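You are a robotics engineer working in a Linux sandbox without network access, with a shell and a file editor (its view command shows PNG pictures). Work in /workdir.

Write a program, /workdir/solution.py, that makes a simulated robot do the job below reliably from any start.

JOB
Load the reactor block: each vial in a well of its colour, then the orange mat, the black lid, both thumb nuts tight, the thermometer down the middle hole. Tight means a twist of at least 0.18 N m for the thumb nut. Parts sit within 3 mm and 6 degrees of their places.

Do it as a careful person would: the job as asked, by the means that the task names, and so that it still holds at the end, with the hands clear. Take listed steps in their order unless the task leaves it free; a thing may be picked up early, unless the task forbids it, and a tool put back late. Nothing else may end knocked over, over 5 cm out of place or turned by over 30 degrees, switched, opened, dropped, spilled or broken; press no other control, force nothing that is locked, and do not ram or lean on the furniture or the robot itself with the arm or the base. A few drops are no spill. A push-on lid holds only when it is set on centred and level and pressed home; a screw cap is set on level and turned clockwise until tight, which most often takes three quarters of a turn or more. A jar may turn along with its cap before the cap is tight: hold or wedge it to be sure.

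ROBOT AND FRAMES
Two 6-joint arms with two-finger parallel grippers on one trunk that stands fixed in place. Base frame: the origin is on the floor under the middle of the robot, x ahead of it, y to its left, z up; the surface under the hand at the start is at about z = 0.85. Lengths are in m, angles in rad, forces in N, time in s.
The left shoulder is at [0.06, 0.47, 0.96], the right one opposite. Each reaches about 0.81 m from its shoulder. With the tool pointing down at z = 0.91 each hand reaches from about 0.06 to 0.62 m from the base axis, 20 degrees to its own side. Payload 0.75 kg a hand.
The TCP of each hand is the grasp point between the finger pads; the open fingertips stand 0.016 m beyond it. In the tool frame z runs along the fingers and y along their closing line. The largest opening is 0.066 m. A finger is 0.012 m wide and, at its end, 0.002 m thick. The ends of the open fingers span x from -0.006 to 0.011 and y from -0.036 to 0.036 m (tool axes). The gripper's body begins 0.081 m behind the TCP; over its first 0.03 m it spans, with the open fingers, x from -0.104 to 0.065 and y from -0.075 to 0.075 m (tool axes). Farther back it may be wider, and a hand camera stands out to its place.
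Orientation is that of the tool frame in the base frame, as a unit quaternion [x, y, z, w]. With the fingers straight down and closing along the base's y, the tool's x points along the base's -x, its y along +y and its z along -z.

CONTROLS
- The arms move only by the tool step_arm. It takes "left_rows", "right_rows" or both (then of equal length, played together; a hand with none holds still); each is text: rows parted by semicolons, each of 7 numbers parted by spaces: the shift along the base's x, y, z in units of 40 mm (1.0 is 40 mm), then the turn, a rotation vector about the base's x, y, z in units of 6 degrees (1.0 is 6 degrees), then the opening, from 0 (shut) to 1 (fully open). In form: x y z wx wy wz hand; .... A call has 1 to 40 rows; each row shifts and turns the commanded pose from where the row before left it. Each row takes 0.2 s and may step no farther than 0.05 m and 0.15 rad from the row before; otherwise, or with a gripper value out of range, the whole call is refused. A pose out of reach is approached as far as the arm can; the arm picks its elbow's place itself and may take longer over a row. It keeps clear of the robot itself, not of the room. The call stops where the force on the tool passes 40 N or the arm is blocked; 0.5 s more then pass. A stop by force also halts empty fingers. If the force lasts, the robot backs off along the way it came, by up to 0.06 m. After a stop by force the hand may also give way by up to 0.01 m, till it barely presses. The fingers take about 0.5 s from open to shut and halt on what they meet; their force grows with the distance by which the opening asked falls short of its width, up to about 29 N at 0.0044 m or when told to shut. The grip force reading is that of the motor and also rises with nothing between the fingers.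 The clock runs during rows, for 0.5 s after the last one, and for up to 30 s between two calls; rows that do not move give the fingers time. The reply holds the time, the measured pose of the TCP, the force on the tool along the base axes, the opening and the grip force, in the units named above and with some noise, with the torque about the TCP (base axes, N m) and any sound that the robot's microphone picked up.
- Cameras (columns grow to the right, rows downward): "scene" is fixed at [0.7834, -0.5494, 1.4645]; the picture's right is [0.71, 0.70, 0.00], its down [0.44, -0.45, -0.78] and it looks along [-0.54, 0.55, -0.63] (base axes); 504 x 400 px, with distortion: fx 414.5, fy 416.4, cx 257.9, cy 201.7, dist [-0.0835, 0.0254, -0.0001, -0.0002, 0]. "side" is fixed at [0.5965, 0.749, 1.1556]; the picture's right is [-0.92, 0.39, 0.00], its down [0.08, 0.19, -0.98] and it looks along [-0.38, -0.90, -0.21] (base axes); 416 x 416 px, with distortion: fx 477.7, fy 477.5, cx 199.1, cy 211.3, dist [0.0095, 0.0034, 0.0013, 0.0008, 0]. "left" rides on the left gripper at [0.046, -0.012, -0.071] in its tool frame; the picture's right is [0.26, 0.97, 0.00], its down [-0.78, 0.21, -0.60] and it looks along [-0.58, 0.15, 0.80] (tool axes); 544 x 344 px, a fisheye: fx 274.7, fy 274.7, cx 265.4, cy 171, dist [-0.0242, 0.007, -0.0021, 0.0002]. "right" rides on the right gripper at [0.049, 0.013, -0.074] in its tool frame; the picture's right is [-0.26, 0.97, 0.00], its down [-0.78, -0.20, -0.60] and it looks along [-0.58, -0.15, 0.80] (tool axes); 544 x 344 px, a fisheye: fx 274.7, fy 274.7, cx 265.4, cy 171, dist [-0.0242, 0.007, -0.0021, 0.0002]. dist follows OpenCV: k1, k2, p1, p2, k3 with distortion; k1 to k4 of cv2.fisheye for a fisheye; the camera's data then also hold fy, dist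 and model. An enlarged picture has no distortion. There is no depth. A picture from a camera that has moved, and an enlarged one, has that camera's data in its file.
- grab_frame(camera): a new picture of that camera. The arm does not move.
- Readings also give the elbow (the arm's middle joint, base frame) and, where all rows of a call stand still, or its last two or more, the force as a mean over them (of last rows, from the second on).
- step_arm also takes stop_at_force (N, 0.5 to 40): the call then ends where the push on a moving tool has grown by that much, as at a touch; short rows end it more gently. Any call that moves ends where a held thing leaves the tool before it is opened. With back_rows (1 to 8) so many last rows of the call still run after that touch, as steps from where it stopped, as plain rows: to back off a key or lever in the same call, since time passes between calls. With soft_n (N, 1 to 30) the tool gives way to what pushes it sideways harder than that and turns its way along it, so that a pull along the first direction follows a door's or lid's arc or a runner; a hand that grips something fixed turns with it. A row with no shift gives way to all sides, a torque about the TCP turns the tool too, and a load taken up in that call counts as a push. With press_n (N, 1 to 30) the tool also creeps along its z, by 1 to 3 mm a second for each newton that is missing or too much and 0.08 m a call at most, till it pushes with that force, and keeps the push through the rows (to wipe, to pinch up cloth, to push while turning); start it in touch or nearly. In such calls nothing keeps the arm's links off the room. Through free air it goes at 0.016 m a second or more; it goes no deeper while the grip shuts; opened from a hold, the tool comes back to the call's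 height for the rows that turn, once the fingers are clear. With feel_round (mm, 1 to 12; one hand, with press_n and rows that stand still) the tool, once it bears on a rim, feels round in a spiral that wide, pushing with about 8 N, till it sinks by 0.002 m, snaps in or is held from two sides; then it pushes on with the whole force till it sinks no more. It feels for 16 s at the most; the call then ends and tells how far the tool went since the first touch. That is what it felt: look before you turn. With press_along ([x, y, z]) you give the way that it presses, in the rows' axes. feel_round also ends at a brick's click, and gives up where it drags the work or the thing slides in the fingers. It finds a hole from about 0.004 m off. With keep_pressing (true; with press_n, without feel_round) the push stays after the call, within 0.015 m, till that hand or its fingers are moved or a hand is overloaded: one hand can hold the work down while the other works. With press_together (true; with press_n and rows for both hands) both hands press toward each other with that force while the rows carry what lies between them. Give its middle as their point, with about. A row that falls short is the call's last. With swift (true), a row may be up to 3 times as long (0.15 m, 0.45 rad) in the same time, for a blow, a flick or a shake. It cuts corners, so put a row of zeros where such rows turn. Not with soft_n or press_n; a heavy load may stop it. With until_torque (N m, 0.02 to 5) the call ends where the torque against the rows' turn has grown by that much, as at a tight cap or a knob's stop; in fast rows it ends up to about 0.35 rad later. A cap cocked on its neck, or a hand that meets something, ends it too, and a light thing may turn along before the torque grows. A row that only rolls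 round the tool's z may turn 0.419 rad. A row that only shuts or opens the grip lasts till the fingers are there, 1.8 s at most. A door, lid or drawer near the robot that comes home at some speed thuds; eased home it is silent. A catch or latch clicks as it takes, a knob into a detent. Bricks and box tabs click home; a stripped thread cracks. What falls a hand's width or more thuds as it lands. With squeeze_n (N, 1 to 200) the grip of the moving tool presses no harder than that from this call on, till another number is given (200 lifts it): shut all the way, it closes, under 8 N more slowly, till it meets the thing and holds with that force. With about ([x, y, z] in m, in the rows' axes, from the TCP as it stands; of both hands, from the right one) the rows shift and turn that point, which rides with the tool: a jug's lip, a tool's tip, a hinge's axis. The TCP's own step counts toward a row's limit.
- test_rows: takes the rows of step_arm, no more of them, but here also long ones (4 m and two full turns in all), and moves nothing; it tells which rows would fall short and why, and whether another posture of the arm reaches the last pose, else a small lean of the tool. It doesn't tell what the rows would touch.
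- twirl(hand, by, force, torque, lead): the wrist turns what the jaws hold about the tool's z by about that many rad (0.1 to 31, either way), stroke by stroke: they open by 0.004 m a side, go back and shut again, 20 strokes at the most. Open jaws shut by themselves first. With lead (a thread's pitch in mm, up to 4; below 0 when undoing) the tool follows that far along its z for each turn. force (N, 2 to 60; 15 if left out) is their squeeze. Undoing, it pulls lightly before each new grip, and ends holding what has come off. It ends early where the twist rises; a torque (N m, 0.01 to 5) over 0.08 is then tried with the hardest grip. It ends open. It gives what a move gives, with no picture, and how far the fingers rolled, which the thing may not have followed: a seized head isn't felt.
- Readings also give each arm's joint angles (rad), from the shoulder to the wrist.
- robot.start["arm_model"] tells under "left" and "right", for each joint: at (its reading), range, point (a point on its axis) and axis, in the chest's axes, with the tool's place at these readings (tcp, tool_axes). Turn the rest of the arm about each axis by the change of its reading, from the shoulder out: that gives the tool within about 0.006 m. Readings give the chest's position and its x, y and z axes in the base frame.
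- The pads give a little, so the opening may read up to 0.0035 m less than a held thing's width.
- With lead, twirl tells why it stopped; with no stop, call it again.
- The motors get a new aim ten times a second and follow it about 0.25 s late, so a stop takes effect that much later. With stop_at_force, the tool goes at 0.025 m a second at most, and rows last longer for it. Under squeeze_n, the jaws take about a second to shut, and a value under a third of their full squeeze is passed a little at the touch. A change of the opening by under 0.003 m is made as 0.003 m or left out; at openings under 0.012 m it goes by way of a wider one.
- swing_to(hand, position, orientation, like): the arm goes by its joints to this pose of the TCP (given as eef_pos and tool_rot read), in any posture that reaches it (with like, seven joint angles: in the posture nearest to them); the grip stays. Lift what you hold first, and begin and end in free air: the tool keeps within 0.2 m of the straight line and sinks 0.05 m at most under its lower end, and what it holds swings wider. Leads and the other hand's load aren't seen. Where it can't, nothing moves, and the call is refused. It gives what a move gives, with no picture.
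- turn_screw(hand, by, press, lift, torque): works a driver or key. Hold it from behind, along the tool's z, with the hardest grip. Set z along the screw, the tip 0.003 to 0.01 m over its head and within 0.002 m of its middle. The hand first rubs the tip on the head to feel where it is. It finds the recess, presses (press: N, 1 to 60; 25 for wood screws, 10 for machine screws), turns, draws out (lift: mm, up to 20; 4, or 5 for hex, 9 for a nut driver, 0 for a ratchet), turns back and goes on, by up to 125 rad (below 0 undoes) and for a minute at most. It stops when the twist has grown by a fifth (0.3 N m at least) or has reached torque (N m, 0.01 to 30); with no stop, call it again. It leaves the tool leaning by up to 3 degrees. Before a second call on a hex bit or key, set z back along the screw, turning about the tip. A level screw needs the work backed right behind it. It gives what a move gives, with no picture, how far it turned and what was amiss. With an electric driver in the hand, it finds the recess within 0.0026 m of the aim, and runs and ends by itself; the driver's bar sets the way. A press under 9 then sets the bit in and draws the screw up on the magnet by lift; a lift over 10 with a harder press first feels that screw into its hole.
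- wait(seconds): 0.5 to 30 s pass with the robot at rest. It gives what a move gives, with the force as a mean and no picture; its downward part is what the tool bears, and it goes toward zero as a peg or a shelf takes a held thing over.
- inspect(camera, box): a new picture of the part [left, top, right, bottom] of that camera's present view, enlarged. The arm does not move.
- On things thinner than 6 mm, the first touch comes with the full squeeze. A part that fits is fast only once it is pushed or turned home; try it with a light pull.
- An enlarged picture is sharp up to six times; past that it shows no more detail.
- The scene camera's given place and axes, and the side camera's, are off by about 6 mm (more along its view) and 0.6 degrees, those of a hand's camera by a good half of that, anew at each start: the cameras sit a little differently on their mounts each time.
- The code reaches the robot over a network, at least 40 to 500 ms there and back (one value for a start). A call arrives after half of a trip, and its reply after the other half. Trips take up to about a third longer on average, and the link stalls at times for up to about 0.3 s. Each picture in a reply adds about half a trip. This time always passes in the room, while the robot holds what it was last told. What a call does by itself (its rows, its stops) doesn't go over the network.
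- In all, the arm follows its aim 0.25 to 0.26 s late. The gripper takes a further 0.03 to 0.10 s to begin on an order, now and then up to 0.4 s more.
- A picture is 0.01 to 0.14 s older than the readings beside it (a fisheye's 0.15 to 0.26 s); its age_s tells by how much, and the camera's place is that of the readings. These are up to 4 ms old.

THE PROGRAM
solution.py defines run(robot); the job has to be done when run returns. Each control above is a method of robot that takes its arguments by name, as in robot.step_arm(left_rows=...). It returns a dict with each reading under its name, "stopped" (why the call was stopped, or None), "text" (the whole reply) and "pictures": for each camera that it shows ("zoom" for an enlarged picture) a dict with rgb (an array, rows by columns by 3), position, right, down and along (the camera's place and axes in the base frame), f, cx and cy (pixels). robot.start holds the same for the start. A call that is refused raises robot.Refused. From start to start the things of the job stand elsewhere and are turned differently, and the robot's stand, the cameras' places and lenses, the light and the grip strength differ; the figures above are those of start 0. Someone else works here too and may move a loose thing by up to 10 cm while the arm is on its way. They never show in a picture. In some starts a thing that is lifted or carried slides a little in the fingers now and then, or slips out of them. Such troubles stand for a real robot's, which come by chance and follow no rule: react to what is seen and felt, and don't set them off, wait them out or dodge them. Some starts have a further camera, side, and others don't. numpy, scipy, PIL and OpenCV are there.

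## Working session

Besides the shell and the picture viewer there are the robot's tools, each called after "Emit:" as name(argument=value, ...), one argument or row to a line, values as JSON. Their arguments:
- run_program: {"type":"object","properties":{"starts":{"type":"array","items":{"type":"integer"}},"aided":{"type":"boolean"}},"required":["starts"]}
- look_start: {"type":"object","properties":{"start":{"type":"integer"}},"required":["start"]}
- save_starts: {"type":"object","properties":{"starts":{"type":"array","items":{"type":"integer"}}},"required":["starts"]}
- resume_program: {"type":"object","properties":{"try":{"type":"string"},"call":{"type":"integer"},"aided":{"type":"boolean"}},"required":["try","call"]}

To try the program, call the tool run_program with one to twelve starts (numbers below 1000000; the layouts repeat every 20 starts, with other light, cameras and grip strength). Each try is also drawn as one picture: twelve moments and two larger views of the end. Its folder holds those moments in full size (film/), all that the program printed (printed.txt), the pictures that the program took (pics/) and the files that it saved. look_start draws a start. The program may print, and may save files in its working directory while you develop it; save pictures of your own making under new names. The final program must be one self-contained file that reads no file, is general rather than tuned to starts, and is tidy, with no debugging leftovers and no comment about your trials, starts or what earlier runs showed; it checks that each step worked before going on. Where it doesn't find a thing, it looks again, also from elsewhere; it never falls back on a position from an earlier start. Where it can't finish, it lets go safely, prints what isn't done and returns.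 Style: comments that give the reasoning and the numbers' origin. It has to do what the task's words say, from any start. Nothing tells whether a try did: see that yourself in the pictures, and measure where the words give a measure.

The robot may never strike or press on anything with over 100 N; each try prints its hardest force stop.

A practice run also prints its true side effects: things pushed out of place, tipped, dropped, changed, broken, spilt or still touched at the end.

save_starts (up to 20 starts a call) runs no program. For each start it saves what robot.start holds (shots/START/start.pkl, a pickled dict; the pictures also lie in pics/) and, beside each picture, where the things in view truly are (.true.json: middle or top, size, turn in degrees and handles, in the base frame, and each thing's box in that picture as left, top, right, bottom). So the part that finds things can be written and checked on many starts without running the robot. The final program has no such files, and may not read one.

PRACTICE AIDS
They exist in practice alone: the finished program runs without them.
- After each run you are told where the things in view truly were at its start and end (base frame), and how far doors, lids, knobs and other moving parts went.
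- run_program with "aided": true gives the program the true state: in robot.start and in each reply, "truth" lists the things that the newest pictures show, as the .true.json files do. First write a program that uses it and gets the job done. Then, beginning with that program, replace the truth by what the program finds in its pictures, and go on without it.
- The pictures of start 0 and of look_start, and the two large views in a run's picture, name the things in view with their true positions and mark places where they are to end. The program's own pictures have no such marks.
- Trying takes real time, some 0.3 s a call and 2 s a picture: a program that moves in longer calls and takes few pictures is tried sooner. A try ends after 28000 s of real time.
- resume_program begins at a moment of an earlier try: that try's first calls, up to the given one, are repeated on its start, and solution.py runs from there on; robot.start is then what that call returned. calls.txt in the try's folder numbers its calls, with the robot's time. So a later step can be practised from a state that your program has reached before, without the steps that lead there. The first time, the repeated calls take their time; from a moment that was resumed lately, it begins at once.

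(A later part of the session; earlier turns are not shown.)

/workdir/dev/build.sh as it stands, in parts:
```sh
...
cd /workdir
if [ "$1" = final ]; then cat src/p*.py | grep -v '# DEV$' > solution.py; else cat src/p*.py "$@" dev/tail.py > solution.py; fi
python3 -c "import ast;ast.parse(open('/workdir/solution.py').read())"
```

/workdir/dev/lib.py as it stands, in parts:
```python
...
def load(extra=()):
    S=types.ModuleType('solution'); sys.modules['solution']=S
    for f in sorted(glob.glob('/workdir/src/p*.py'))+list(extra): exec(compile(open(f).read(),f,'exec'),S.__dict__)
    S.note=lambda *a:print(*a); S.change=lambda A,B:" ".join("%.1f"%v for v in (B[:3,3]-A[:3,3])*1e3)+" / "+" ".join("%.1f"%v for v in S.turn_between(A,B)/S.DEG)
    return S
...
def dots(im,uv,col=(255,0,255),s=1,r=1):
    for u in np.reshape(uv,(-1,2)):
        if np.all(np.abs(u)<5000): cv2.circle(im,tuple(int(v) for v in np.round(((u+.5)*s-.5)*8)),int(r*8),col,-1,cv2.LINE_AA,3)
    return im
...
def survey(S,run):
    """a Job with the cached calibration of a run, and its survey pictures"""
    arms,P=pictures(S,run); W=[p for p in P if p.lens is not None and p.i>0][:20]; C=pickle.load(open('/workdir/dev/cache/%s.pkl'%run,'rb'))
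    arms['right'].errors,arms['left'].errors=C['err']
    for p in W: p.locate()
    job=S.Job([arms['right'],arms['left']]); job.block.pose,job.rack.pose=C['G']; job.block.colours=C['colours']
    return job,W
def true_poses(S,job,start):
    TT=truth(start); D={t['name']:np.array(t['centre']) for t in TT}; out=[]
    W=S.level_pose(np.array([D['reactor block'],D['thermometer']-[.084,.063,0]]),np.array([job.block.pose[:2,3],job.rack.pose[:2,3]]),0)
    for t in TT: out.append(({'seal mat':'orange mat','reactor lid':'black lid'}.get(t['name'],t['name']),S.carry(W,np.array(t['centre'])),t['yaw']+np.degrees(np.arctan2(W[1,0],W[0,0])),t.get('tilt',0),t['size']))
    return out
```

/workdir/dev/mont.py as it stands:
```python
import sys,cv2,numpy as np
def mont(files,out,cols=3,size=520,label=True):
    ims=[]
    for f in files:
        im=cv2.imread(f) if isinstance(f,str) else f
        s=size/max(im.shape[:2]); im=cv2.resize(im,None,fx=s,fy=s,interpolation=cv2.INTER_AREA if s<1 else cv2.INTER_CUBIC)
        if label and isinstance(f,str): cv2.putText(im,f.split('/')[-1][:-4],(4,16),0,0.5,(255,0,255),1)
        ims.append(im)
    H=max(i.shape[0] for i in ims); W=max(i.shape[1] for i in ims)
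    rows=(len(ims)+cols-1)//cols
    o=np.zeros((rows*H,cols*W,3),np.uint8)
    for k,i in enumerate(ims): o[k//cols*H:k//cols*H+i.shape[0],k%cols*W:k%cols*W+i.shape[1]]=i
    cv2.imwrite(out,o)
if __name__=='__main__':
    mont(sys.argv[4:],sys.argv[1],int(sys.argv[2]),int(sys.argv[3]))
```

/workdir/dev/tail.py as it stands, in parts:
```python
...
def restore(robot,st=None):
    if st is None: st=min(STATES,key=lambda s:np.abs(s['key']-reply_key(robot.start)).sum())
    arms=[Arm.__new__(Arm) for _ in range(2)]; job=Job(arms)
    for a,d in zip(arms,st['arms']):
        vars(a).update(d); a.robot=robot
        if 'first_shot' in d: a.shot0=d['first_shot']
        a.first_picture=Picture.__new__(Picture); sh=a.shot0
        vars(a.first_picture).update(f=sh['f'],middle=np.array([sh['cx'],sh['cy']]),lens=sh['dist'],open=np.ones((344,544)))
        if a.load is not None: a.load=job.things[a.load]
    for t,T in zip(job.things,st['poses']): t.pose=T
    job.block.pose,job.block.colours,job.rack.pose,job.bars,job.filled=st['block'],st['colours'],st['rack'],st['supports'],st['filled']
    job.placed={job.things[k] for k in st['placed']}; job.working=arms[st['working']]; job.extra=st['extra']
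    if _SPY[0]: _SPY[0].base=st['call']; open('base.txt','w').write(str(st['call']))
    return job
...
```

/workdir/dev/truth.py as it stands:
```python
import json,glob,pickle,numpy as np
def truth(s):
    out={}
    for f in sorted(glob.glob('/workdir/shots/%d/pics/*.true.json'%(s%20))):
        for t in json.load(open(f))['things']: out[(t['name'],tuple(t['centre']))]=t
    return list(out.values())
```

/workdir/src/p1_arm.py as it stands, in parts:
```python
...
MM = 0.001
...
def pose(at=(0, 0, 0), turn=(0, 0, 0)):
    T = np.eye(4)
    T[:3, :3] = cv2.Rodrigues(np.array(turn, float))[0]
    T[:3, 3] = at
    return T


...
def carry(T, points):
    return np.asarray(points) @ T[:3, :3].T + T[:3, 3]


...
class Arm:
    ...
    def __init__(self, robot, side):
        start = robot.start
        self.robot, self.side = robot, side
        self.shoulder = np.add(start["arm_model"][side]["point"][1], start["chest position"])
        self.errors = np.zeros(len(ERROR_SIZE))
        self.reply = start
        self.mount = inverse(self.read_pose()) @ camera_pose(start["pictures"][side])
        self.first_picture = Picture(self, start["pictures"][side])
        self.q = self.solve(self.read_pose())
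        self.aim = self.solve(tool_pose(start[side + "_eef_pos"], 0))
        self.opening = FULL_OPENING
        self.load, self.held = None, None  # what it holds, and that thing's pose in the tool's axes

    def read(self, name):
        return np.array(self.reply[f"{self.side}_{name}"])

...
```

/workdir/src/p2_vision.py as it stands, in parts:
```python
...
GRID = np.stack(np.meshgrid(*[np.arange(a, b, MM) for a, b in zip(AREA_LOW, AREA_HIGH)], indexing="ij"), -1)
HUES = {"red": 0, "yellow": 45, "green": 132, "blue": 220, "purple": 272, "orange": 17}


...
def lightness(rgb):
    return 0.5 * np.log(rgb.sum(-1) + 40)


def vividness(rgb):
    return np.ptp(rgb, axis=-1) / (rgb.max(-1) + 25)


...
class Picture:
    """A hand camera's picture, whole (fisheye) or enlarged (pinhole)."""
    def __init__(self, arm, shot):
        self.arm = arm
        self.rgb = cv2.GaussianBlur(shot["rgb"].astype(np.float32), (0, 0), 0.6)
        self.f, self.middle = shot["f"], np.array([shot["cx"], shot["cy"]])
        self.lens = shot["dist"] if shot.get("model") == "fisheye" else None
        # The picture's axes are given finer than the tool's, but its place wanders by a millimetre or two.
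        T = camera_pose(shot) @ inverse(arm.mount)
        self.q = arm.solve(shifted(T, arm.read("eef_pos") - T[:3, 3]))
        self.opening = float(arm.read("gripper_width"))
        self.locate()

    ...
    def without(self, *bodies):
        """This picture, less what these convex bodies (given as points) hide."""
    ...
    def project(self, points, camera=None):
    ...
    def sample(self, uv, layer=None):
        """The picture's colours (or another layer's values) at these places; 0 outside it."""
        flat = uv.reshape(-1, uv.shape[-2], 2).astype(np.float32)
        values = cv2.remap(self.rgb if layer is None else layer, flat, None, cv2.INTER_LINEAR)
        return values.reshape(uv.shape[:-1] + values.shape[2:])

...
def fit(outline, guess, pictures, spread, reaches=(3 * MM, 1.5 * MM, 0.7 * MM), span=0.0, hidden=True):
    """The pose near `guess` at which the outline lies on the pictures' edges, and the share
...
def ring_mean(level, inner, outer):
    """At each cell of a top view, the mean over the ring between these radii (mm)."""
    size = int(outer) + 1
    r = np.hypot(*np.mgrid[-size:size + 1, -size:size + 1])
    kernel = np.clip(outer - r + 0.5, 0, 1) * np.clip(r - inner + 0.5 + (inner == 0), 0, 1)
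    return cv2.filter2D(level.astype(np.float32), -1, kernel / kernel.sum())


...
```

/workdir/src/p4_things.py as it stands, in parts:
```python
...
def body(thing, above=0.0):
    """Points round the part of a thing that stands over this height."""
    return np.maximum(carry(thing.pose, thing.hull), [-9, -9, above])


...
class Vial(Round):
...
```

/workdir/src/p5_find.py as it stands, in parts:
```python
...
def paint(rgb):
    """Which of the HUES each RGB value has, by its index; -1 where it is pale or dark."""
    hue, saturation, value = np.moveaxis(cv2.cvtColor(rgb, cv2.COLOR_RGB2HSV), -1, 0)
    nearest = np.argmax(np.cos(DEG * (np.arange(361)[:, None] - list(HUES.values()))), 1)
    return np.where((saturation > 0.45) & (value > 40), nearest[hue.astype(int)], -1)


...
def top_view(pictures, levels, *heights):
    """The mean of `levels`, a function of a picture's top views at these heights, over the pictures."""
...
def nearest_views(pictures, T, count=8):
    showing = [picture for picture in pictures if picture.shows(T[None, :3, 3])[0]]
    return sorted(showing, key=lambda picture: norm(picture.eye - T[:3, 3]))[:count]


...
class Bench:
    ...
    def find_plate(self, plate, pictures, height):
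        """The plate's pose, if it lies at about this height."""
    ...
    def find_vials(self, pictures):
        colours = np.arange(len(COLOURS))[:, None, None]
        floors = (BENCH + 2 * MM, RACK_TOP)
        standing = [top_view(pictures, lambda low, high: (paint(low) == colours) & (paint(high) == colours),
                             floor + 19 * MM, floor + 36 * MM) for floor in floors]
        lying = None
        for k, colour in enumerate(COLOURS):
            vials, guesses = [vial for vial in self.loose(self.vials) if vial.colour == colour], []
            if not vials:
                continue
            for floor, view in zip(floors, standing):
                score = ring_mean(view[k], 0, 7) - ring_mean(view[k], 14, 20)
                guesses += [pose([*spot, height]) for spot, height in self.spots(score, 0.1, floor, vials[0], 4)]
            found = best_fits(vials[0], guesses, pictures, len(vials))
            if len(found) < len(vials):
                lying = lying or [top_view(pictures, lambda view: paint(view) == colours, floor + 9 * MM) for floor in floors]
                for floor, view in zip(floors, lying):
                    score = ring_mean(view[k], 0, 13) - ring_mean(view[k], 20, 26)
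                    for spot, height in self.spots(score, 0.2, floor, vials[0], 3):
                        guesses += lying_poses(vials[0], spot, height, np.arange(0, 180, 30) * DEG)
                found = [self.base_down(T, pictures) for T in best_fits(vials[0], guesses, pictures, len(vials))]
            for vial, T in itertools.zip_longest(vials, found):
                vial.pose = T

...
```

```bash
cd /workdir; cat > dev/h7.py <<'EOF'
from lib import *
S=load(); S.note=lambda *a:None
res={}
for f in sorted(glob.glob('dev/cache/*.pkl')):
  run=os.path.basename(f)[:-4]; job,W=survey(S,run); T=true_poses(S,job,int(run.split('start')[1])); raw=[p.rgb for p in W]; G={}
  for a in job.arms:
    def est(P):
        ch=np.vstack([p.rgb[p.open>0][::50] for p in P]); ch=ch[ch.sum(1)>np.median(ch.sum(1))]; return np.median(ch/ch.mean(1,keepdims=True),0)
    G[a]=est([p for p in W if p.arm is a]); print(run[-2:],(est([a.first_picture])/G[a]).round(3).tolist(),end=' ')
  for mode,nom,H in(('nom',np.array([1.03,1,.87]),(3,45,128,221,278)),('neutral',np.ones(3),(0,45,140,222,268))):
    S.HUES.update(zip(S.COLOURS,H))
    for p,r in zip(W,raw): p.rgb=np.float32(r/G[p.arm]*nom)
    for nm,c,yaw,tilt,size in T:
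        if 'vial' in nm and tilt<3:
            v=S.Vial(nm.split()[0]); g=S.pose(c-[0,0,.0225]); V=S.nearest_views(W,g)
            F,s=S.fit(v.outline,g,V,[.006,.006,.001,.005,.005,1e-4],(.005,.003,.0015,.001)); res.setdefault((mode,v.colour),[]).append(s)
            pt=S.carry(F,[[0,0,.018]]); res.setdefault((mode,v.colour,'h'),[]).append(cv2.cvtColor(np.float32(np.median([p.sample(p.project(pt))[0] for p in V],0))[None,None],cv2.COLOR_RGB2HSV)[0,0])
print()
for k,v in res.items(): print(k,np.percentile(v,[0,10,50,90],axis=0).T.round(2).tolist())
EOF
python3 dev/h7.py
```

```text
20 [0.996999979019165, 0.9990000128746033, 1.003000020980835] 20 [0.9980000257492065, 1.0, 1.0010000467300415] 24 [0.9950000047683716, 1.0, 1.0049999952316284] 24 [0.9940000176429749, 1.0010000467300415, 1.0069999694824219] 25 [0.996999979019165, 1.0, 1.003999948501587] 25 [0.996999979019165, 1.0, 1.0010000467300415] 26 [1.0190000534057617, 0.9959999918937683, 0.9879999756813049] 26 [0.9940000176429749, 1.0, 1.0069999694824219] 33 [1.0010000467300415, 1.0, 1.0] 33 [0.9990000128746033, 1.0010000467300415, 1.0010000467300415] 34 [1.0019999742507935, 0.9990000128746033, 0.9990000128746033] 34 [0.9980000257492065, 1.0, 1.0019999742507935] 37 [0.9959999918937683, 0.9990000128746033, 1.0049999952316284] 37 [0.9929999709129333, 1.0, 1.0080000162124634] 38 [0.9950000047683716, 1.0010000467300415, 1.0069999694824219] 38 [0.9929999709129333, 1.0010000467300415, 1.0089999437332153] 39 [1.0010000467300415, 1.0, 1.0] 39 [0.9919999837875366, 1.0019999742507935, 1.0049999952316284] 57 [0.9929999709129333, 1.0010000467300415, 1.003999948501587] 57 [1.0190000534057617, 1.0, 0.9879999756813049] 40 [0.9990000128746033, 0.9990000128746033, 1.0010000467300415] 40 [0.9980000257492065, 1.0010000467300415, 1.0010000467300415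] 46 [0.996999979019165, 0.9990000128746033, 1.003000020980835] 46 [1.0010000467300415, 1.003000020980835, 0.996999979019165] 58 [0.9980000257492065, 1.0, 1.003000020980835] 58 [0.9950000047683716, 1.0, 1.0049999952316284] 63 [1.0010000467300415, 1.0, 0.9980000257492065] 63 [0.9990000128746033, 1.0010000467300415, 1.0] 
('nom', 'red') [0.68, 0.73, 0.84, 0.89]
('nom', 'red', 'h') [[0.93, 3.05, 3.84, 4.81], [0.64, 0.69, 0.72, 0.75], [89.64, 105.03, 129.23, 184.42]]
('nom', 'yellow') [0.76, 0.79, 0.89, 0.93]
('nom', 'yellow', 'h') [[42.96, 43.67, 45.15, 48.76], [0.67, 0.78, 0.84, 0.86], [104.87, 111.58, 144.82, 170.53]]
('nom', 'green') [0.35, 0.37, 0.47, 0.54]
('nom', 'green', 'h') [[118.84, 120.62, 129.87, 134.04], [0.5, 0.52, 0.57, 0.62], [74.1, 77.82, 100.49, 121.18]]
('nom', 'blue') [0.51, 0.59, 0.73, 0.88]
('nom', 'blue', 'h') [[207.79, 218.58, 220.99, 222.25], [0.46, 0.61, 0.65, 0.71], [72.95, 86.03, 108.36, 172.28]]
('nom', 'purple') [0.33, 0.37, 0.48, 0.59]
('nom', 'purple', 'h') [[269.2, 271.21, 278.74, 287.36], [0.37, 0.45, 0.5, 0.54], [74.11, 77.97, 105.69, 127.83]]
('neutral', 'red') [0.68, 0.8, 0.89, 0.94]
('neutral', 'red', 'h') [[0.01, 0.09, 1.07, 359.25], [0.61, 0.63, 0.67, 0.7], [86.2, 101.64, 125.58, 178.59]]
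('neutral', 'yellow') [0.72, 0.8, 0.88, 0.93]
('neutral', 'yellow', 'h') [[44.2, 44.74, 46.35, 50.25], [0.61, 0.74, 0.81, 0.84], [101.94, 108.2, 140.74, 165.46]]
('neutral', 'green') [0.47, 0.54, 0.67, 0.75]
('neutral', 'green', 'h') [[130.11, 132.13, 138.92, 142.85], [0.51, 0.53, 0.58, 0.64], [73.89, 79.64, 102.05, 127.02]]
('neutral', 'blue') [0.61, 0.66, 0.83, 0.9]
('neutral', 'blue', 'h') [[215.68, 221.75, 224.14, 224.98], [0.56, 0.67, 0.7, 0.76], [82.57, 98.31, 125.32, 199.56]]
('neutral', 'purple') [0.56, 0.68, 0.78, 0.87]
('neutral', 'purple', 'h') [[261.82, 262.43, 266.92, 270.94], [0.46, 0.52, 0.57, 0.6], [85.38, 91.32, 126.85, 146.01]]
```

```bash
cd /workdir; python3 - <<'EOF'
s=open('src/p2_vision.py').read()
s=s.replace('''HUES = {"red": 0, "yellow": 45, "green": 132, "blue": 220, "purple": 272, "orange": 17}
''','''# Colours are balanced so that the bench is grey. The paints then have these hues, and white has this cast.
HUES = {"red": 0, "yellow": 46, "green": 139, "blue": 224, "purple": 267, "orange": 14}
WHITE = np.float32([0.97, 1, 1.14])


def bench_colour(rgb):
    """The bench's colour, scaled to a mean of 1: it fills most of a picture's brighter half."""
    rgb = rgb.reshape(-1, 3).astype(np.float32)
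    bright = rgb[rgb.sum(1) > np.median(rgb.sum(1))]
    return np.median(bright / bright.mean(1, keepdims=True), 0)
''')
s=s.replace('''    return np.ptp(rgb, axis=-1) / (rgb.max(-1) + 25)''','''    return np.ptp(rgb / WHITE, axis=-1) / (rgb.max(-1) + 25)''')
s=s.replace('''cv2.GaussianBlur(shot["rgb"].astype(np.float32), (0, 0), 0.6)''','''cv2.GaussianBlur(shot["rgb"] / arm.bench_colour, (0, 0), 0.6)''')
open('src/p2_vision.py','w').write(s)
s=open('src/p1_arm.py').read()
s=s.replace('''        self.first_picture = Picture(''','''        self.bench_colour = bench_colour(start["pictures"][side]["rgb"])
        self.first_picture = Picture(''')
open('src/p1_arm.py','w').write(s)
s=open('src/p5_find.py').read()
s=s.replace('floor + 19 * MM, floor + 36 * MM','floor + 11 * MM, floor + 24 * MM').replace('(saturation > 0.45) & (value > 40)','(saturation > 0.38) & (value > 40)')
open('src/p5_find.py','w').write(s)
s=open('dev/tail.py').read()
s=s.replace("        if a.load is not None: a.load","        if 'bench_colour' not in d: a.bench_colour=np.float32([1.07,1.03,.9])\n        if a.load is not None: a.load")
open('dev/tail.py','w').write(s)
EOF
cat > dev/h4p.sh <<'EOF'
#!/bin/sh
# runs a script over all cached surveys on two CPUs
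cd /workdir; ls dev/cache | sed 's/.pkl//' | OMP_NUM_THREADS=1 xargs -P2 -n2 python3 "$@"
EOF
chmod +x dev/h4p.sh; dev/h4p.sh dev/h4.py 2>&1 | sed 's/plate orange mat \([0-9.]*\) [^|]*|/mat \1/; s/plate black lid \([0-9.]*\) [^|]*|/lid \1/; s/[()]//g'
```

```text
010_start25 ['BAD blue vial [-40.  68.   3.] tilt 0/0', 'BAD thumb nut [-1.  0. -4.] tilt 0/180'] 3.0 [1.7 3.  3.5]
    mat 0.93 lid 0.95 red [0.76, 1, 0.68, 1] | yellow [0.88, 1, 0.81, 1, 0.39, 1, 0.33, 1] | green [0.66, 1, 0.58, 1, 0.33, 1, 0.25, 1] | blue [0.76, 1, 0.4, 1, 0.39, 1, 0.34, 1] | purple [0.74, 1, 0.74, 1] | thumb nut [0.82, 1, 0.78, 1, 0.41, -1, 0.4, 1]
010_start26 [] 2.6 [1.8 3.1 3.1]
    mat 0.99 lid 0.99 red [0.95, 1, 0.86, 1] | yellow [0.87, 1, 0.85, 1, 0.25, 1] | green [0.74, 1, 0.69, 1] | blue [0.93, 1, 0.83, 1] | purple [0.97, 1, 0.79, 1] | thumb nut [0.88, 1, 0.85, 1, 0.42, 1, 0.31, 1]
010_start20 ['BAD blue vial [  42. -153.    6.] tilt 0/0'] 2.7 [1.9 3.2 3.6]
    mat 0.98 lid 0.98 red [0.89, 1, 0.78, 1] | yellow [0.88, 1, 0.88, 1, 0.46, 1, 0.34, 1] | green [0.67, 1, 0.67, 1, 0.3, 1, 0.26, 1] | blue [0.84, 1, 0.5, 1, 0.38, 1, 0.34, 1] | purple [0.77, 1, 0.73, 1] | thumb nut [0.91, 1, 0.85, 1, 0.41, -1, 0.39, 1]
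010_start24 ['BAD blue vial [-208.  -66.    3.] tilt 0/0'] 2.9 [1.9 3.4 3.5]
    mat 0.93 lid 0.99 red [0.95, 1, 0.91, 1] | yellow [0.85, 1, 0.82, 1, 0.36, 1, 0.33, 1] | green [0.82, 1, 0.7, 1, 0.29, 1, 0.28, 1] | blue [0.83, 1, 0.44, 1, 0.43, 1, 0.37, 1] | purple [0.81, 1, 0.71, 1, 0.13, 1] | thumb nut [0.92, 1, 0.87, 1, 0.43, 1, 0.43, -1]
010_start33 ['BAD thumb nut [12. 12. -3.] tilt 0/90'] 3.2 [1.8 3.1 3.1]
    mat 0.95 lid 0.95 red [0.94, 1, 0.92, 1] | yellow [0.91, 1, 0.82, 1, 0.31, 1] | green [0.68, 1, 0.48, 1] | blue [0.84, 1, 0.75, 1] | purple [0.78, 1, 0.75, 1, 0.1, 1] | thumb nut [0.9, 1, 0.59, 1, 0.47, 1, 0.4, 1]
010_start34 ['BAD blue vial [179. -58.   2.] tilt 0/0', 'BAD yellow vial [ 35. 135.   2.] tilt 0/0'] 3.0 [1.8 3.5 3.6]
    mat 0.96 lid 0.96 red [0.83, 1, 0.82, 1] | yellow [0.93, 1, 0.47, 1, 0.41, 1, 0.39, 1] | green [0.69, 1, 0.64, 1, 0.33, 1, 0.33, 1] | blue [0.89, 1, 0.45, 1, 0.42, 1, 0.4, 1] | purple [0.85, 1, 0.82, 1] | thumb nut [0.88, 1, 0.83, 1, 0.47, -1, 0.46, 1]
010_start37 ['BAD thumb nut [-0.  1. -3.] tilt 0/180'] 2.9 [1.9 3.5 3.6]
    mat 0.99 lid 0.96 red [0.86, 1, 0.83, 1] | yellow [0.93, 1, 0.88, 1, 0.27, 1] | green [0.66, 1, 0.62, 1] | blue [0.88, 1, 0.83, 1] | purple [0.9, 1, 0.89, 1] | thumb nut [0.91, 1, 0.62, 1, 0.45, -1, 0.42, 1]
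010_start38 [] 2.7 [2.  3.2 3.4]
    mat 0.99 lid 1.0 red [0.95, 1, 0.93, 1] | yellow [0.93, 1, 0.83, 1] | green [0.68, 1, 0.62, 1, 0.29, 1] | blue [0.91, 1, 0.91, 1, 0.45, 1, 0.34, 1] | purple [0.81, 1, 0.71, 1] | thumb nut [0.91, 1, 0.89, 1, 0.41, 1, 0.34, -1]
010_start39 ['BAD purple vial [-0.  1. 15.] tilt 0/91'] 3.8 [1.8 3.1 3.4]
    mat 0.97 lid 0.91 red [0.92, 1, 0.9, 1] | yellow [0.79, 1, 0.74, 1, 0.42, 1] | green [0.88, 1, 0.67, 1, 0.45, 1] | blue [0.9, 1, 0.88, 1, 0.43, 1, 0.37, 1] | purple [0.83, 1, 0.49, 1] | thumb nut [0.91, 1, 0.89, 1, 0.57, -1, 0.46, -1]
011_start57 ['BAD thumb nut [-0.  1. -4.] tilt 0/180'] 2.8 [1.7 3.  3.6]
    mat 0.99 lid 0.96 red [0.89, 1, 0.88, 1] | yellow [0.92, 1, 0.78, 1, 0.29, 1] | green [0.55, 1, 0.53, 1] | blue [0.75, 1, 0.73, 1] | purple [0.82, 1, 0.78, 1] | thumb nut [0.91, 1, 0.65, 1, 0.43, 1, 0.41, 1]
018_start40 ['BAD blue vial [  42. -155.   10.] tilt 0/0'] 6.4 [2.1 3.6 3.7]
    mat 0.98 lid 0.97 red [0.96, 1, 0.82, 1] | yellow [0.93, 1, 0.91, 1, 0.36, 1, 0.3, 1] | green [0.76, 1, 0.75, 1, 0.34, 1, 0.3, 1] | blue [0.68, 1, 0.52, 1, 0.36, 1, 0.34, 1] | purple [0.89, 1, 0.85, 1] | thumb nut [0.9, 1, 0.87, 1, 0.43, 1, 0.42, 1]
018_start46 [] 3.1 [1.7 3.  3.5]
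    mat 0.99 lid 0.98 red [0.9, 1, 0.85, 1] | yellow [0.81, 1, 0.76, 1, 0.27, 1] | green [0.61, 1, 0.52, 1] | blue [0.86, 1, 0.71, 1] | purple [0.84, 1, 0.57, 1, 0.17, 1] | thumb nut [0.89, 1, 0.81, 1, 0.39, -1, 0.35, 1]
018_start58 [] 3.7 [2.  3.3 3.4]
    mat 0.98 lid 0.96 red [0.88, 1, 0.87, 1] | yellow [0.89, 1, 0.74, 1] | green [0.66, 1, 0.59, 1, 0.33, 1] | blue [0.9, 1, 0.86, 1, 0.54, 1, 0.38, 1] | purple [0.74, 1, 0.67, 1] | thumb nut [0.89, 1, 0.87, 1, 0.42, -1, 0.42, -1]
018_start63 [] 3.0 [1.8 2.9 3.3]
    mat 0.98 lid 0.99 red [0.93, 1, 0.84, 1] | yellow [0.94, 1, 0.91, 1, 0.46, 1, 0.35, 1] | green [0.68, 1, 0.65, 1, 0.35, 1, 0.25, 1] | blue [0.87, 1, 0.69, 1, 0.39, 1, 0.33, 1] | purple [0.82, 1, 0.78, 1] | thumb nut [0.85, 1, 0.81, 1, 0.42, -1, 0.31, -1]
```

```bash
cd /workdir; cat > dev/h8.py <<'EOF'
from lib import *
S=load(); S.note=lambda *a:None; ims=[]
for run in ('010_start33','010_start25'):
    job,W=survey(S,run)
    for p in(job.mat,job.lid): p.pose=job.find_plate(p,W,S.BAR_TOP)
    job.thermometer.pose=job.rack.pose@S.pose(job.rack.tube+2*S.MM*S.Z); job.find_vials(W)
    known=[S.body(t) for t in(*job.vials,job.thermometer) if t.pose is not None]+[S.carry(job.block.pose,np.mgrid[-.104:.105:.208,-.029:.03:.058,-.034:.001:.034].reshape(3,-1).T)]
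    P=[p.without(*known) for p in W]
    def rough(rgb):
        l=S.lightness(rgb); return np.tanh(np.hypot(*np.gradient(l))/.02)
    A=S.top_view(P,rough,.863); B=S.top_view(P,lambda v:cv2.erode(cv2.blur(rough(v),(3,3)),np.ones((7,7))),.866)
    for M in(S.ring_mean(A,0,9),S.ring_mean(B,0,6)*1.5):
        im=cv2.applyColorMap(np.uint8(np.clip(M*300,0,255))[::-1,::-1].copy(),cv2.COLORMAP_JET)
        for nm,c,*_ in true_poses(S,job,int(run[-2:])):
            if 'nut' in nm: dots(im,((S.AREA_HIGH-c[:2])*1000)[::-1],(255,0,255),1,2)
        ims.append(im)
cv2.imwrite('v/a.png',np.vstack([np.hstack(ims[k:k+2]) for k in range(0,len(ims),2)]))
EOF
python3 dev/h8.py && echo ok
```

```text
ok
```

View /workdir/v/a.png

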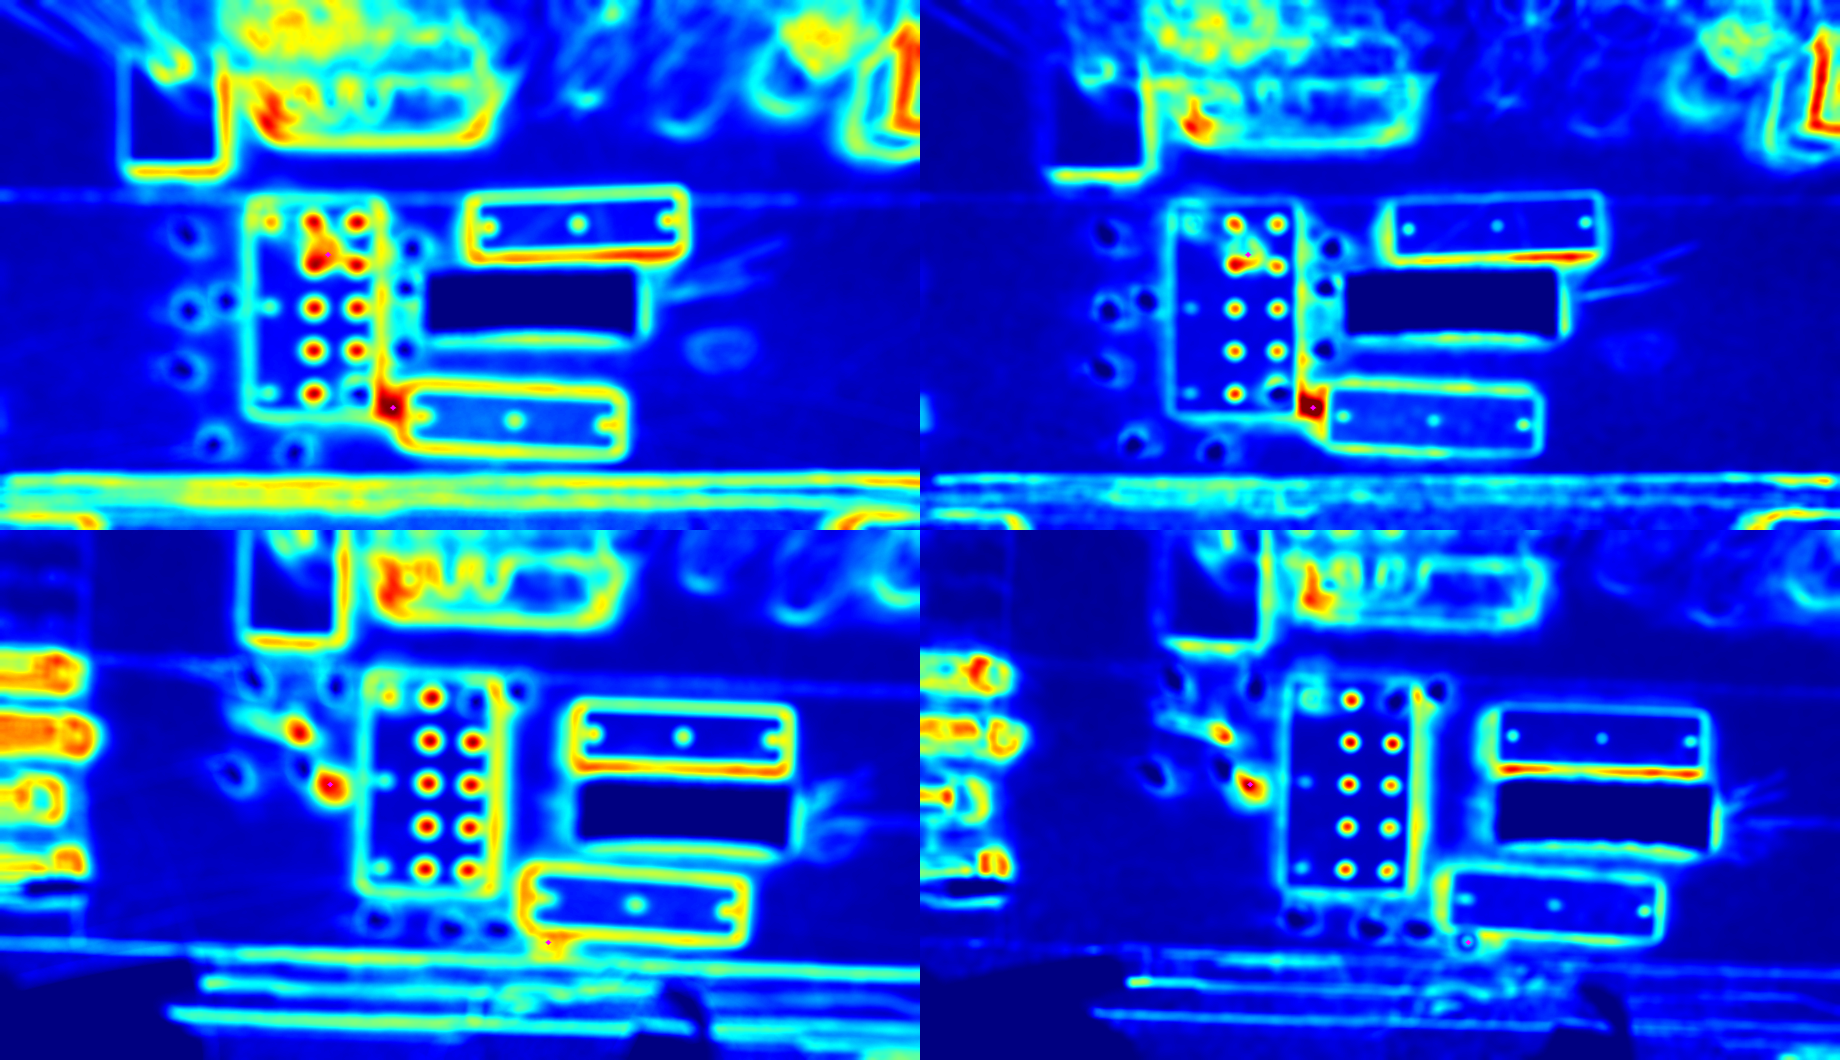

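```bash
cd /workdir; grep -v " aim \| nudge" runs/021_start46/notes.txt | sed -n '18,90p' | cut -c1-210; cat runs/021_start46/printed.txt | tail -5; grep -n "twirl" -A3 runs/020_start46/notes.txt | cut -c1-400 | head -20; python3 - <<'EOF'
import pickle
L=pickle.load(open('/workdir/runs/020_start46/log.pkl','rb'))
for n,k,r in L:
    if n=='twirl': print(k,r['text'][:900])
EOF
```

```text
652 1017 rim 0 -1.1 -0.3 0.2 -1.1 / 0.5 0.6 0.3
655 1020 deeper 0.0030017904094042924 -1.1 0.5 -2.1 / 0.7 0.9 0.3
657 1023 CHECKPOINT nut
657 1023 stroke left 22 0.0
662 1035 gauge 0.83 -0.9 0.6 0.8 / 0.4 0.2 0.0 925.6 [([0.264, 0.117, 0.858], 21.0, 0), ([0.361, 0.054, 0.932], -32.0, 0)]
665 1040 grip thumb nut 0.026 30.3 0.5 -0.1 1.2 / -0.3 -0.3 -0.2
667 1052 turned None 5.5 [0.09 0.11 0.06] [ 1.2 -2.1 -0.3] 0.6 -0.4 0.3 / -0.2 0.3 44.9
671 1059 gauge 0.65 -0.1 -0.1 -0.8 / 0.4 0.1 0.0 924.8 [([0.264, 0.117, 0.858], 21.0, 0), ([0.36, 0.054, 0.931], 15.0, 0)]
674 1063 grip thumb nut 0.026 30.1 0.3 -0.2 0.2 / 0.1 0.1 0.3
676 1074 turned None 5.5 [ 0.1   0.   -0.01] [ 1.6 -2.4  0.2] 0.7 -0.0 -0.5 / -0.1 0.4 45.2
681 1082 gauge 0.74 0.1 -0.1 -1.0 / 0.3 0.1 0.0 923.8 [([0.264, 0.117, 0.858], 21.0, 0), ([0.361, 0.054, 0.93], 61.0, 0)]
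685 1088 grip thumb nut 0.026 30.1 0.3 -0.6 -0.2 / -0.5 0.3 -0.0
687 1100 turned None 5.5 [-0.19 -0.23  0.08] [-2.4  3.1  0.5] 0.9 -0.0 -0.8 / -0.3 0.9 45.1
692 1108 gauge 0.79 0.3 -0.1 -0.5 / 0.3 0.1 0.0 923.3 [([0.264, 0.117, 0.858], 21.0, 0), ([0.361, 0.054, 0.929], 107.0, 0)]
696 1114 grip thumb nut 0.026 30.0 0.1 0.7 0.1 / -0.1 0.3 -0.1
698 1128 turned None 5.5 [0.07 0.01 0.03] [-0.6  2.5  0.3] 0.8 0.6 -0.6 / 0.0 0.9 45.4
702 1135 gauge 0.82 1.1 -0.1 -0.7 / 0.3 0.0 -0.0 922.6 [([0.264, 0.117, 0.858], 21.0, 0), ([0.362, 0.054, 0.929], 154.0, 0)]
706 1141 grip thumb nut 0.026 30.1 0.2 -0.1 -0.3 / -0.1 0.4 0.3
708 1155 turned None 5.51 [ 0.08 -0.05 -0.02] [-5.6  7.3  0.2] 0.9 0.6 -0.9 / -0.2 1.2 45.2
712 1162 gauge 0.74 0.5 0.3 -1.1 / 0.4 0.0 0.0 921.5 [([0.264, 0.117, 0.858], 21.0, 0), ([0.362, 0.054, 0.928], -157.0, 0)]
716 1168 grip thumb nut 0.0255 29.7 -0.2 -0.1 0.3 / -0.7 0.8 0.1
718 1181 turned None 5.5 [ 0.01 -0.02 -0.03] [-6.8  8.4  0.1] -0.7 0.5 -0.4 / -0.6 1.5 45.0
723 1189 gauge 0.64 -1.4 0.4 -1.1 / 0.3 -0.0 0.0 920.4 [([0.264, 0.117, 0.858], 21.0, 0), ([0.361, 0.054, 0.927], -97.0, 0)]
727 1194 grip thumb nut 0.0242 29.4 -0.1 0.2 -0.8 / -0.1 0.3 -0.0
729 1204 turned None 5.5 [0.15 0.1  0.03] [-3.1  2.6  0.3] -0.3 0.2 -1.5 / -0.4 0.6 45.1
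734 1212 gauge 0.79 -0.1 -0.2 -1.0 / 0.4 0.0 0.0 919.5 [([0.264, 0.117, 0.858], 21.0, 0), ([0.361, 0.054, 0.926], -52.0, 0)]
739 1219 grip thumb nut 0.0242 29.8 0.3 -0.2 -1.2 / -0.4 0.2 0.3
740 1230 turned stopped in row 26 (left hand): the torque grew by the amount asked; the commanded pose is now the measured one 3.32 [ 0.31  0.27 -0.08] [  7.6 -10.5   5.4] 0.8 0.8 -1.9 / -0.1 1.9 170.5
741 1231   push 0 0.567 [-0.26 -0.42  0.  ] [-5.4  5.6  0.5]
742 1233   push 1 0.577 [0.45 0.28 0.05] [  7.6 -10.9   6.6]
743 1234   push 2 0.594 [-0.2  -0.32  0.07] [-4.1  5.4 -0.1]
744 1235   push 3 0.608 [-0.24 -0.42  0.09] [-4.5  6.2  0.3]
745 1236   push 4 0.623 [0.47 0.25 0.09] [  7.5 -10.5   6.1]
746 1237   push 5 0.643 [-0.2  -0.36  0.04] [-4.6  5.7 -0.7]
747 1238   push 6 0.649 [0.43 0.28 0.09] [  7.2 -11.2   6.1]
748 1240   push 7 0.669 [-0.18 -0.36  0.09] [-4.3  6.3 -0.9]
751 1242 gauge 0.67 1.0 -0.2 -1.7 / 0.2 0.0 -0.0 917.7 [([0.264, 0.117, 0.858], 21.0, 0), ([0.362, 0.054, 0.925], 113.0, 0)]
752 1244 CHECKPOINT tight
752 1244 route thermometer left to goal cost 7.8 0.7 3.1 lean [20, 20]
757 1249 check thermometer 0.93 0.2 0.3 0.6 / 0.5 0.2 -0.0
761 1257 grip thermometer 0.0255 30.3 -0.0 0.3 0.7 / -0.1 -0.1 0.0
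764 1260 load thermometer 0.77 -0.2 1.7 -0.5 / -1.0 -0.2 0.4 pad [-0.3 -0.2 61.2]
769 1267 load thermometer 0.78 -0.4 -1.1 0.1 / 0.9 -0.3 -0.3 pad [-0.3 -0.2 61.2]
771 1268 mark 0.67 1.9 0.0 0.2 / -0.0 -0.0 -0.0
773 1271 rim 0 0.3 -0.2 0.2 0.3 / 0.8 0.3 0.1
774 1273   slide 39 -1.6 -0.3 0.5 -1.6 / -0.0 0.1 -0.3
776 1276   slide 29 2.4 -0.0 -0.2 2.4 / 0.1 -0.1 0.1
777 1278   slide 19 -4.0 -0.1 -0.3 -4.0 / 0.1 0.2 -0.0
778 1280   slide 10 -0.2 -0.0 -0.2 -0.2 / -0.0 -0.0 -0.0
780 1283   slide 0 1.8 -0.2 -0.1 1.8 / -0.2 0.1 -0.0
787 1291 confirm thermometer 0.89 -0.2 0.2 1.1 / -1.0 0.1 -0.0
{'hand': 'left', 'by': 6.28, 'force': 20, 'torque': 0.25, 'lead': 1.0} time: 1056.1
left_eef_pos: [0.3615, 0.0575, 0.943]
left_tool_rot: [0.911, -0.411, -0.02, 0.002]
left_wrist_force: [1.9, -1.3, 0.7]
left_ft_torque: [0.15, 0.14, 0.05]
left_gripper_width: 0.0263
left_grip_force: 17.8
left_joint angles: [0.93, 0.604, 0.0, 1.07, 0.023, 1.501, -3.061]
left_elbow: [0.191, 0.2939, 1.1731]
right_eef_pos: [0.2232, -0.5322, 1.0887]
right_tool_rot: [-0.031, 0.999, -0.043, 0.002]
right_wrist_force: [-0.4, 0.5, 0.5]
right_ft_torque: [0.0, 0.02, -0.02]
right_gripper_width: 0.066
right_grip_force: 0.0
right_joint angles: [-0.272, -0.627, 0.0, 2.032, -0.08, 1.709, -0.349]
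right_elbow: [-0.063, -0.4361, 1.2381]
chest position: [-0.0, 0.0, 0.9599]
chest axes: [[1.0, 0.0, 0.0], [0.0, 1.0, 0.0], [0.0, 0.0, 1.0]]
fingers rolled: 3.543
strokes: 5
stopped: the arm has no room for the strokes
{'hand': 'left', 'by': 6.28, 'force': 20, 'torque': 0.25, 'lead': 1.0} time: 1082.6
left_eef_pos: [0.361, 0.0573, 0.9418]
left_tool_rot: [0.942, -0.334, -0.02, 0.0]
left_wrist_force: [-9.3, 12.6, -0.2]
left_ft_torque: [-0.24, -0.28, 0.07]
left_gripper_width: 0.0263
left_grip_force: 17.5
left_joint angles: [0.932, 0.604, 0.0, 1.073, 0.021, 1.499, -2.894]
left_elbow: [0.1908, 0.2941, 1.1729]
right_eef_pos: [0.2232, -0.5322, 1.0887]
right_tool_rot: [-0.031, 0.999, -0.042, 0.002]
right_wrist_force: [-0.2, 0.6, -0.3]
right_ft_torque: [0.0, -0.02, -0.01]
right_gripper_width: 0.066
right_grip_force: 0.1
right_joint angles: [-0.272, -0.627, 0.0, 2.032, -0.08, 1.709, -0.347]
right_elbow: [-0.063, -0.4361, 1.2381]
chest position: [0.0001, 0.0, 0.9599]
chest axes: [[1.0, 0.0, -0.0001], [0.0, 1.0, 0.0], [0.0001, 0.0, 1.0]]
fingers rolled: 0.052
strokes: 3
stopped: the arm has no room for the strokes
{'hand': 'left', 'by': 6.28, 'force': 20, 'torque': 0.25, 'lead': 1.0} time: 1107.4
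left_eef_pos: [0.3607, 0.0576, 0.9415]
left_tool_rot: [0.91, -0.415, -0.017, -0.007]
left_wrist_force: [1.6, -2.3, 1.5]
left_ft_torque: [0.21, 0.21, 0.06]
left_gripper_width: 0.026
left_grip_force: 17.1
left_joint angles: [0.939, 0.606, 0.0, 1.072, 0.005, 1.501, -3.06]
left_elbow: [0.19, 0.293, 1.1729]
right_eef_pos: [0.2232, -0.5321, 1.0887]
right_tool_rot: [-0.031, 0.999, -0.042, 0.002]
right_wrist_force: [-0.4, 0.2, 0.9]
right_ft_torque: [0.0, 0.0, 0.04]
right_gripper_width: 0.066
right_grip_force: 0.0
right_joint angles: [-0.272, -0.627, 0.0, 2.032, -0.08, 1.709, -0.347]
right_elbow: [-0.063, -0.4361, 1.2381]
chest position: [-0.0, 0.0, 0.9599]
chest axes: [[1.0, 0.0, 0.0], [0.0, 1.0, 0.0], [0.0, 0.0, 1.0]]
fingers rolled: 0.052
strokes: 3
stopped: the arm has no room for the strokes
```

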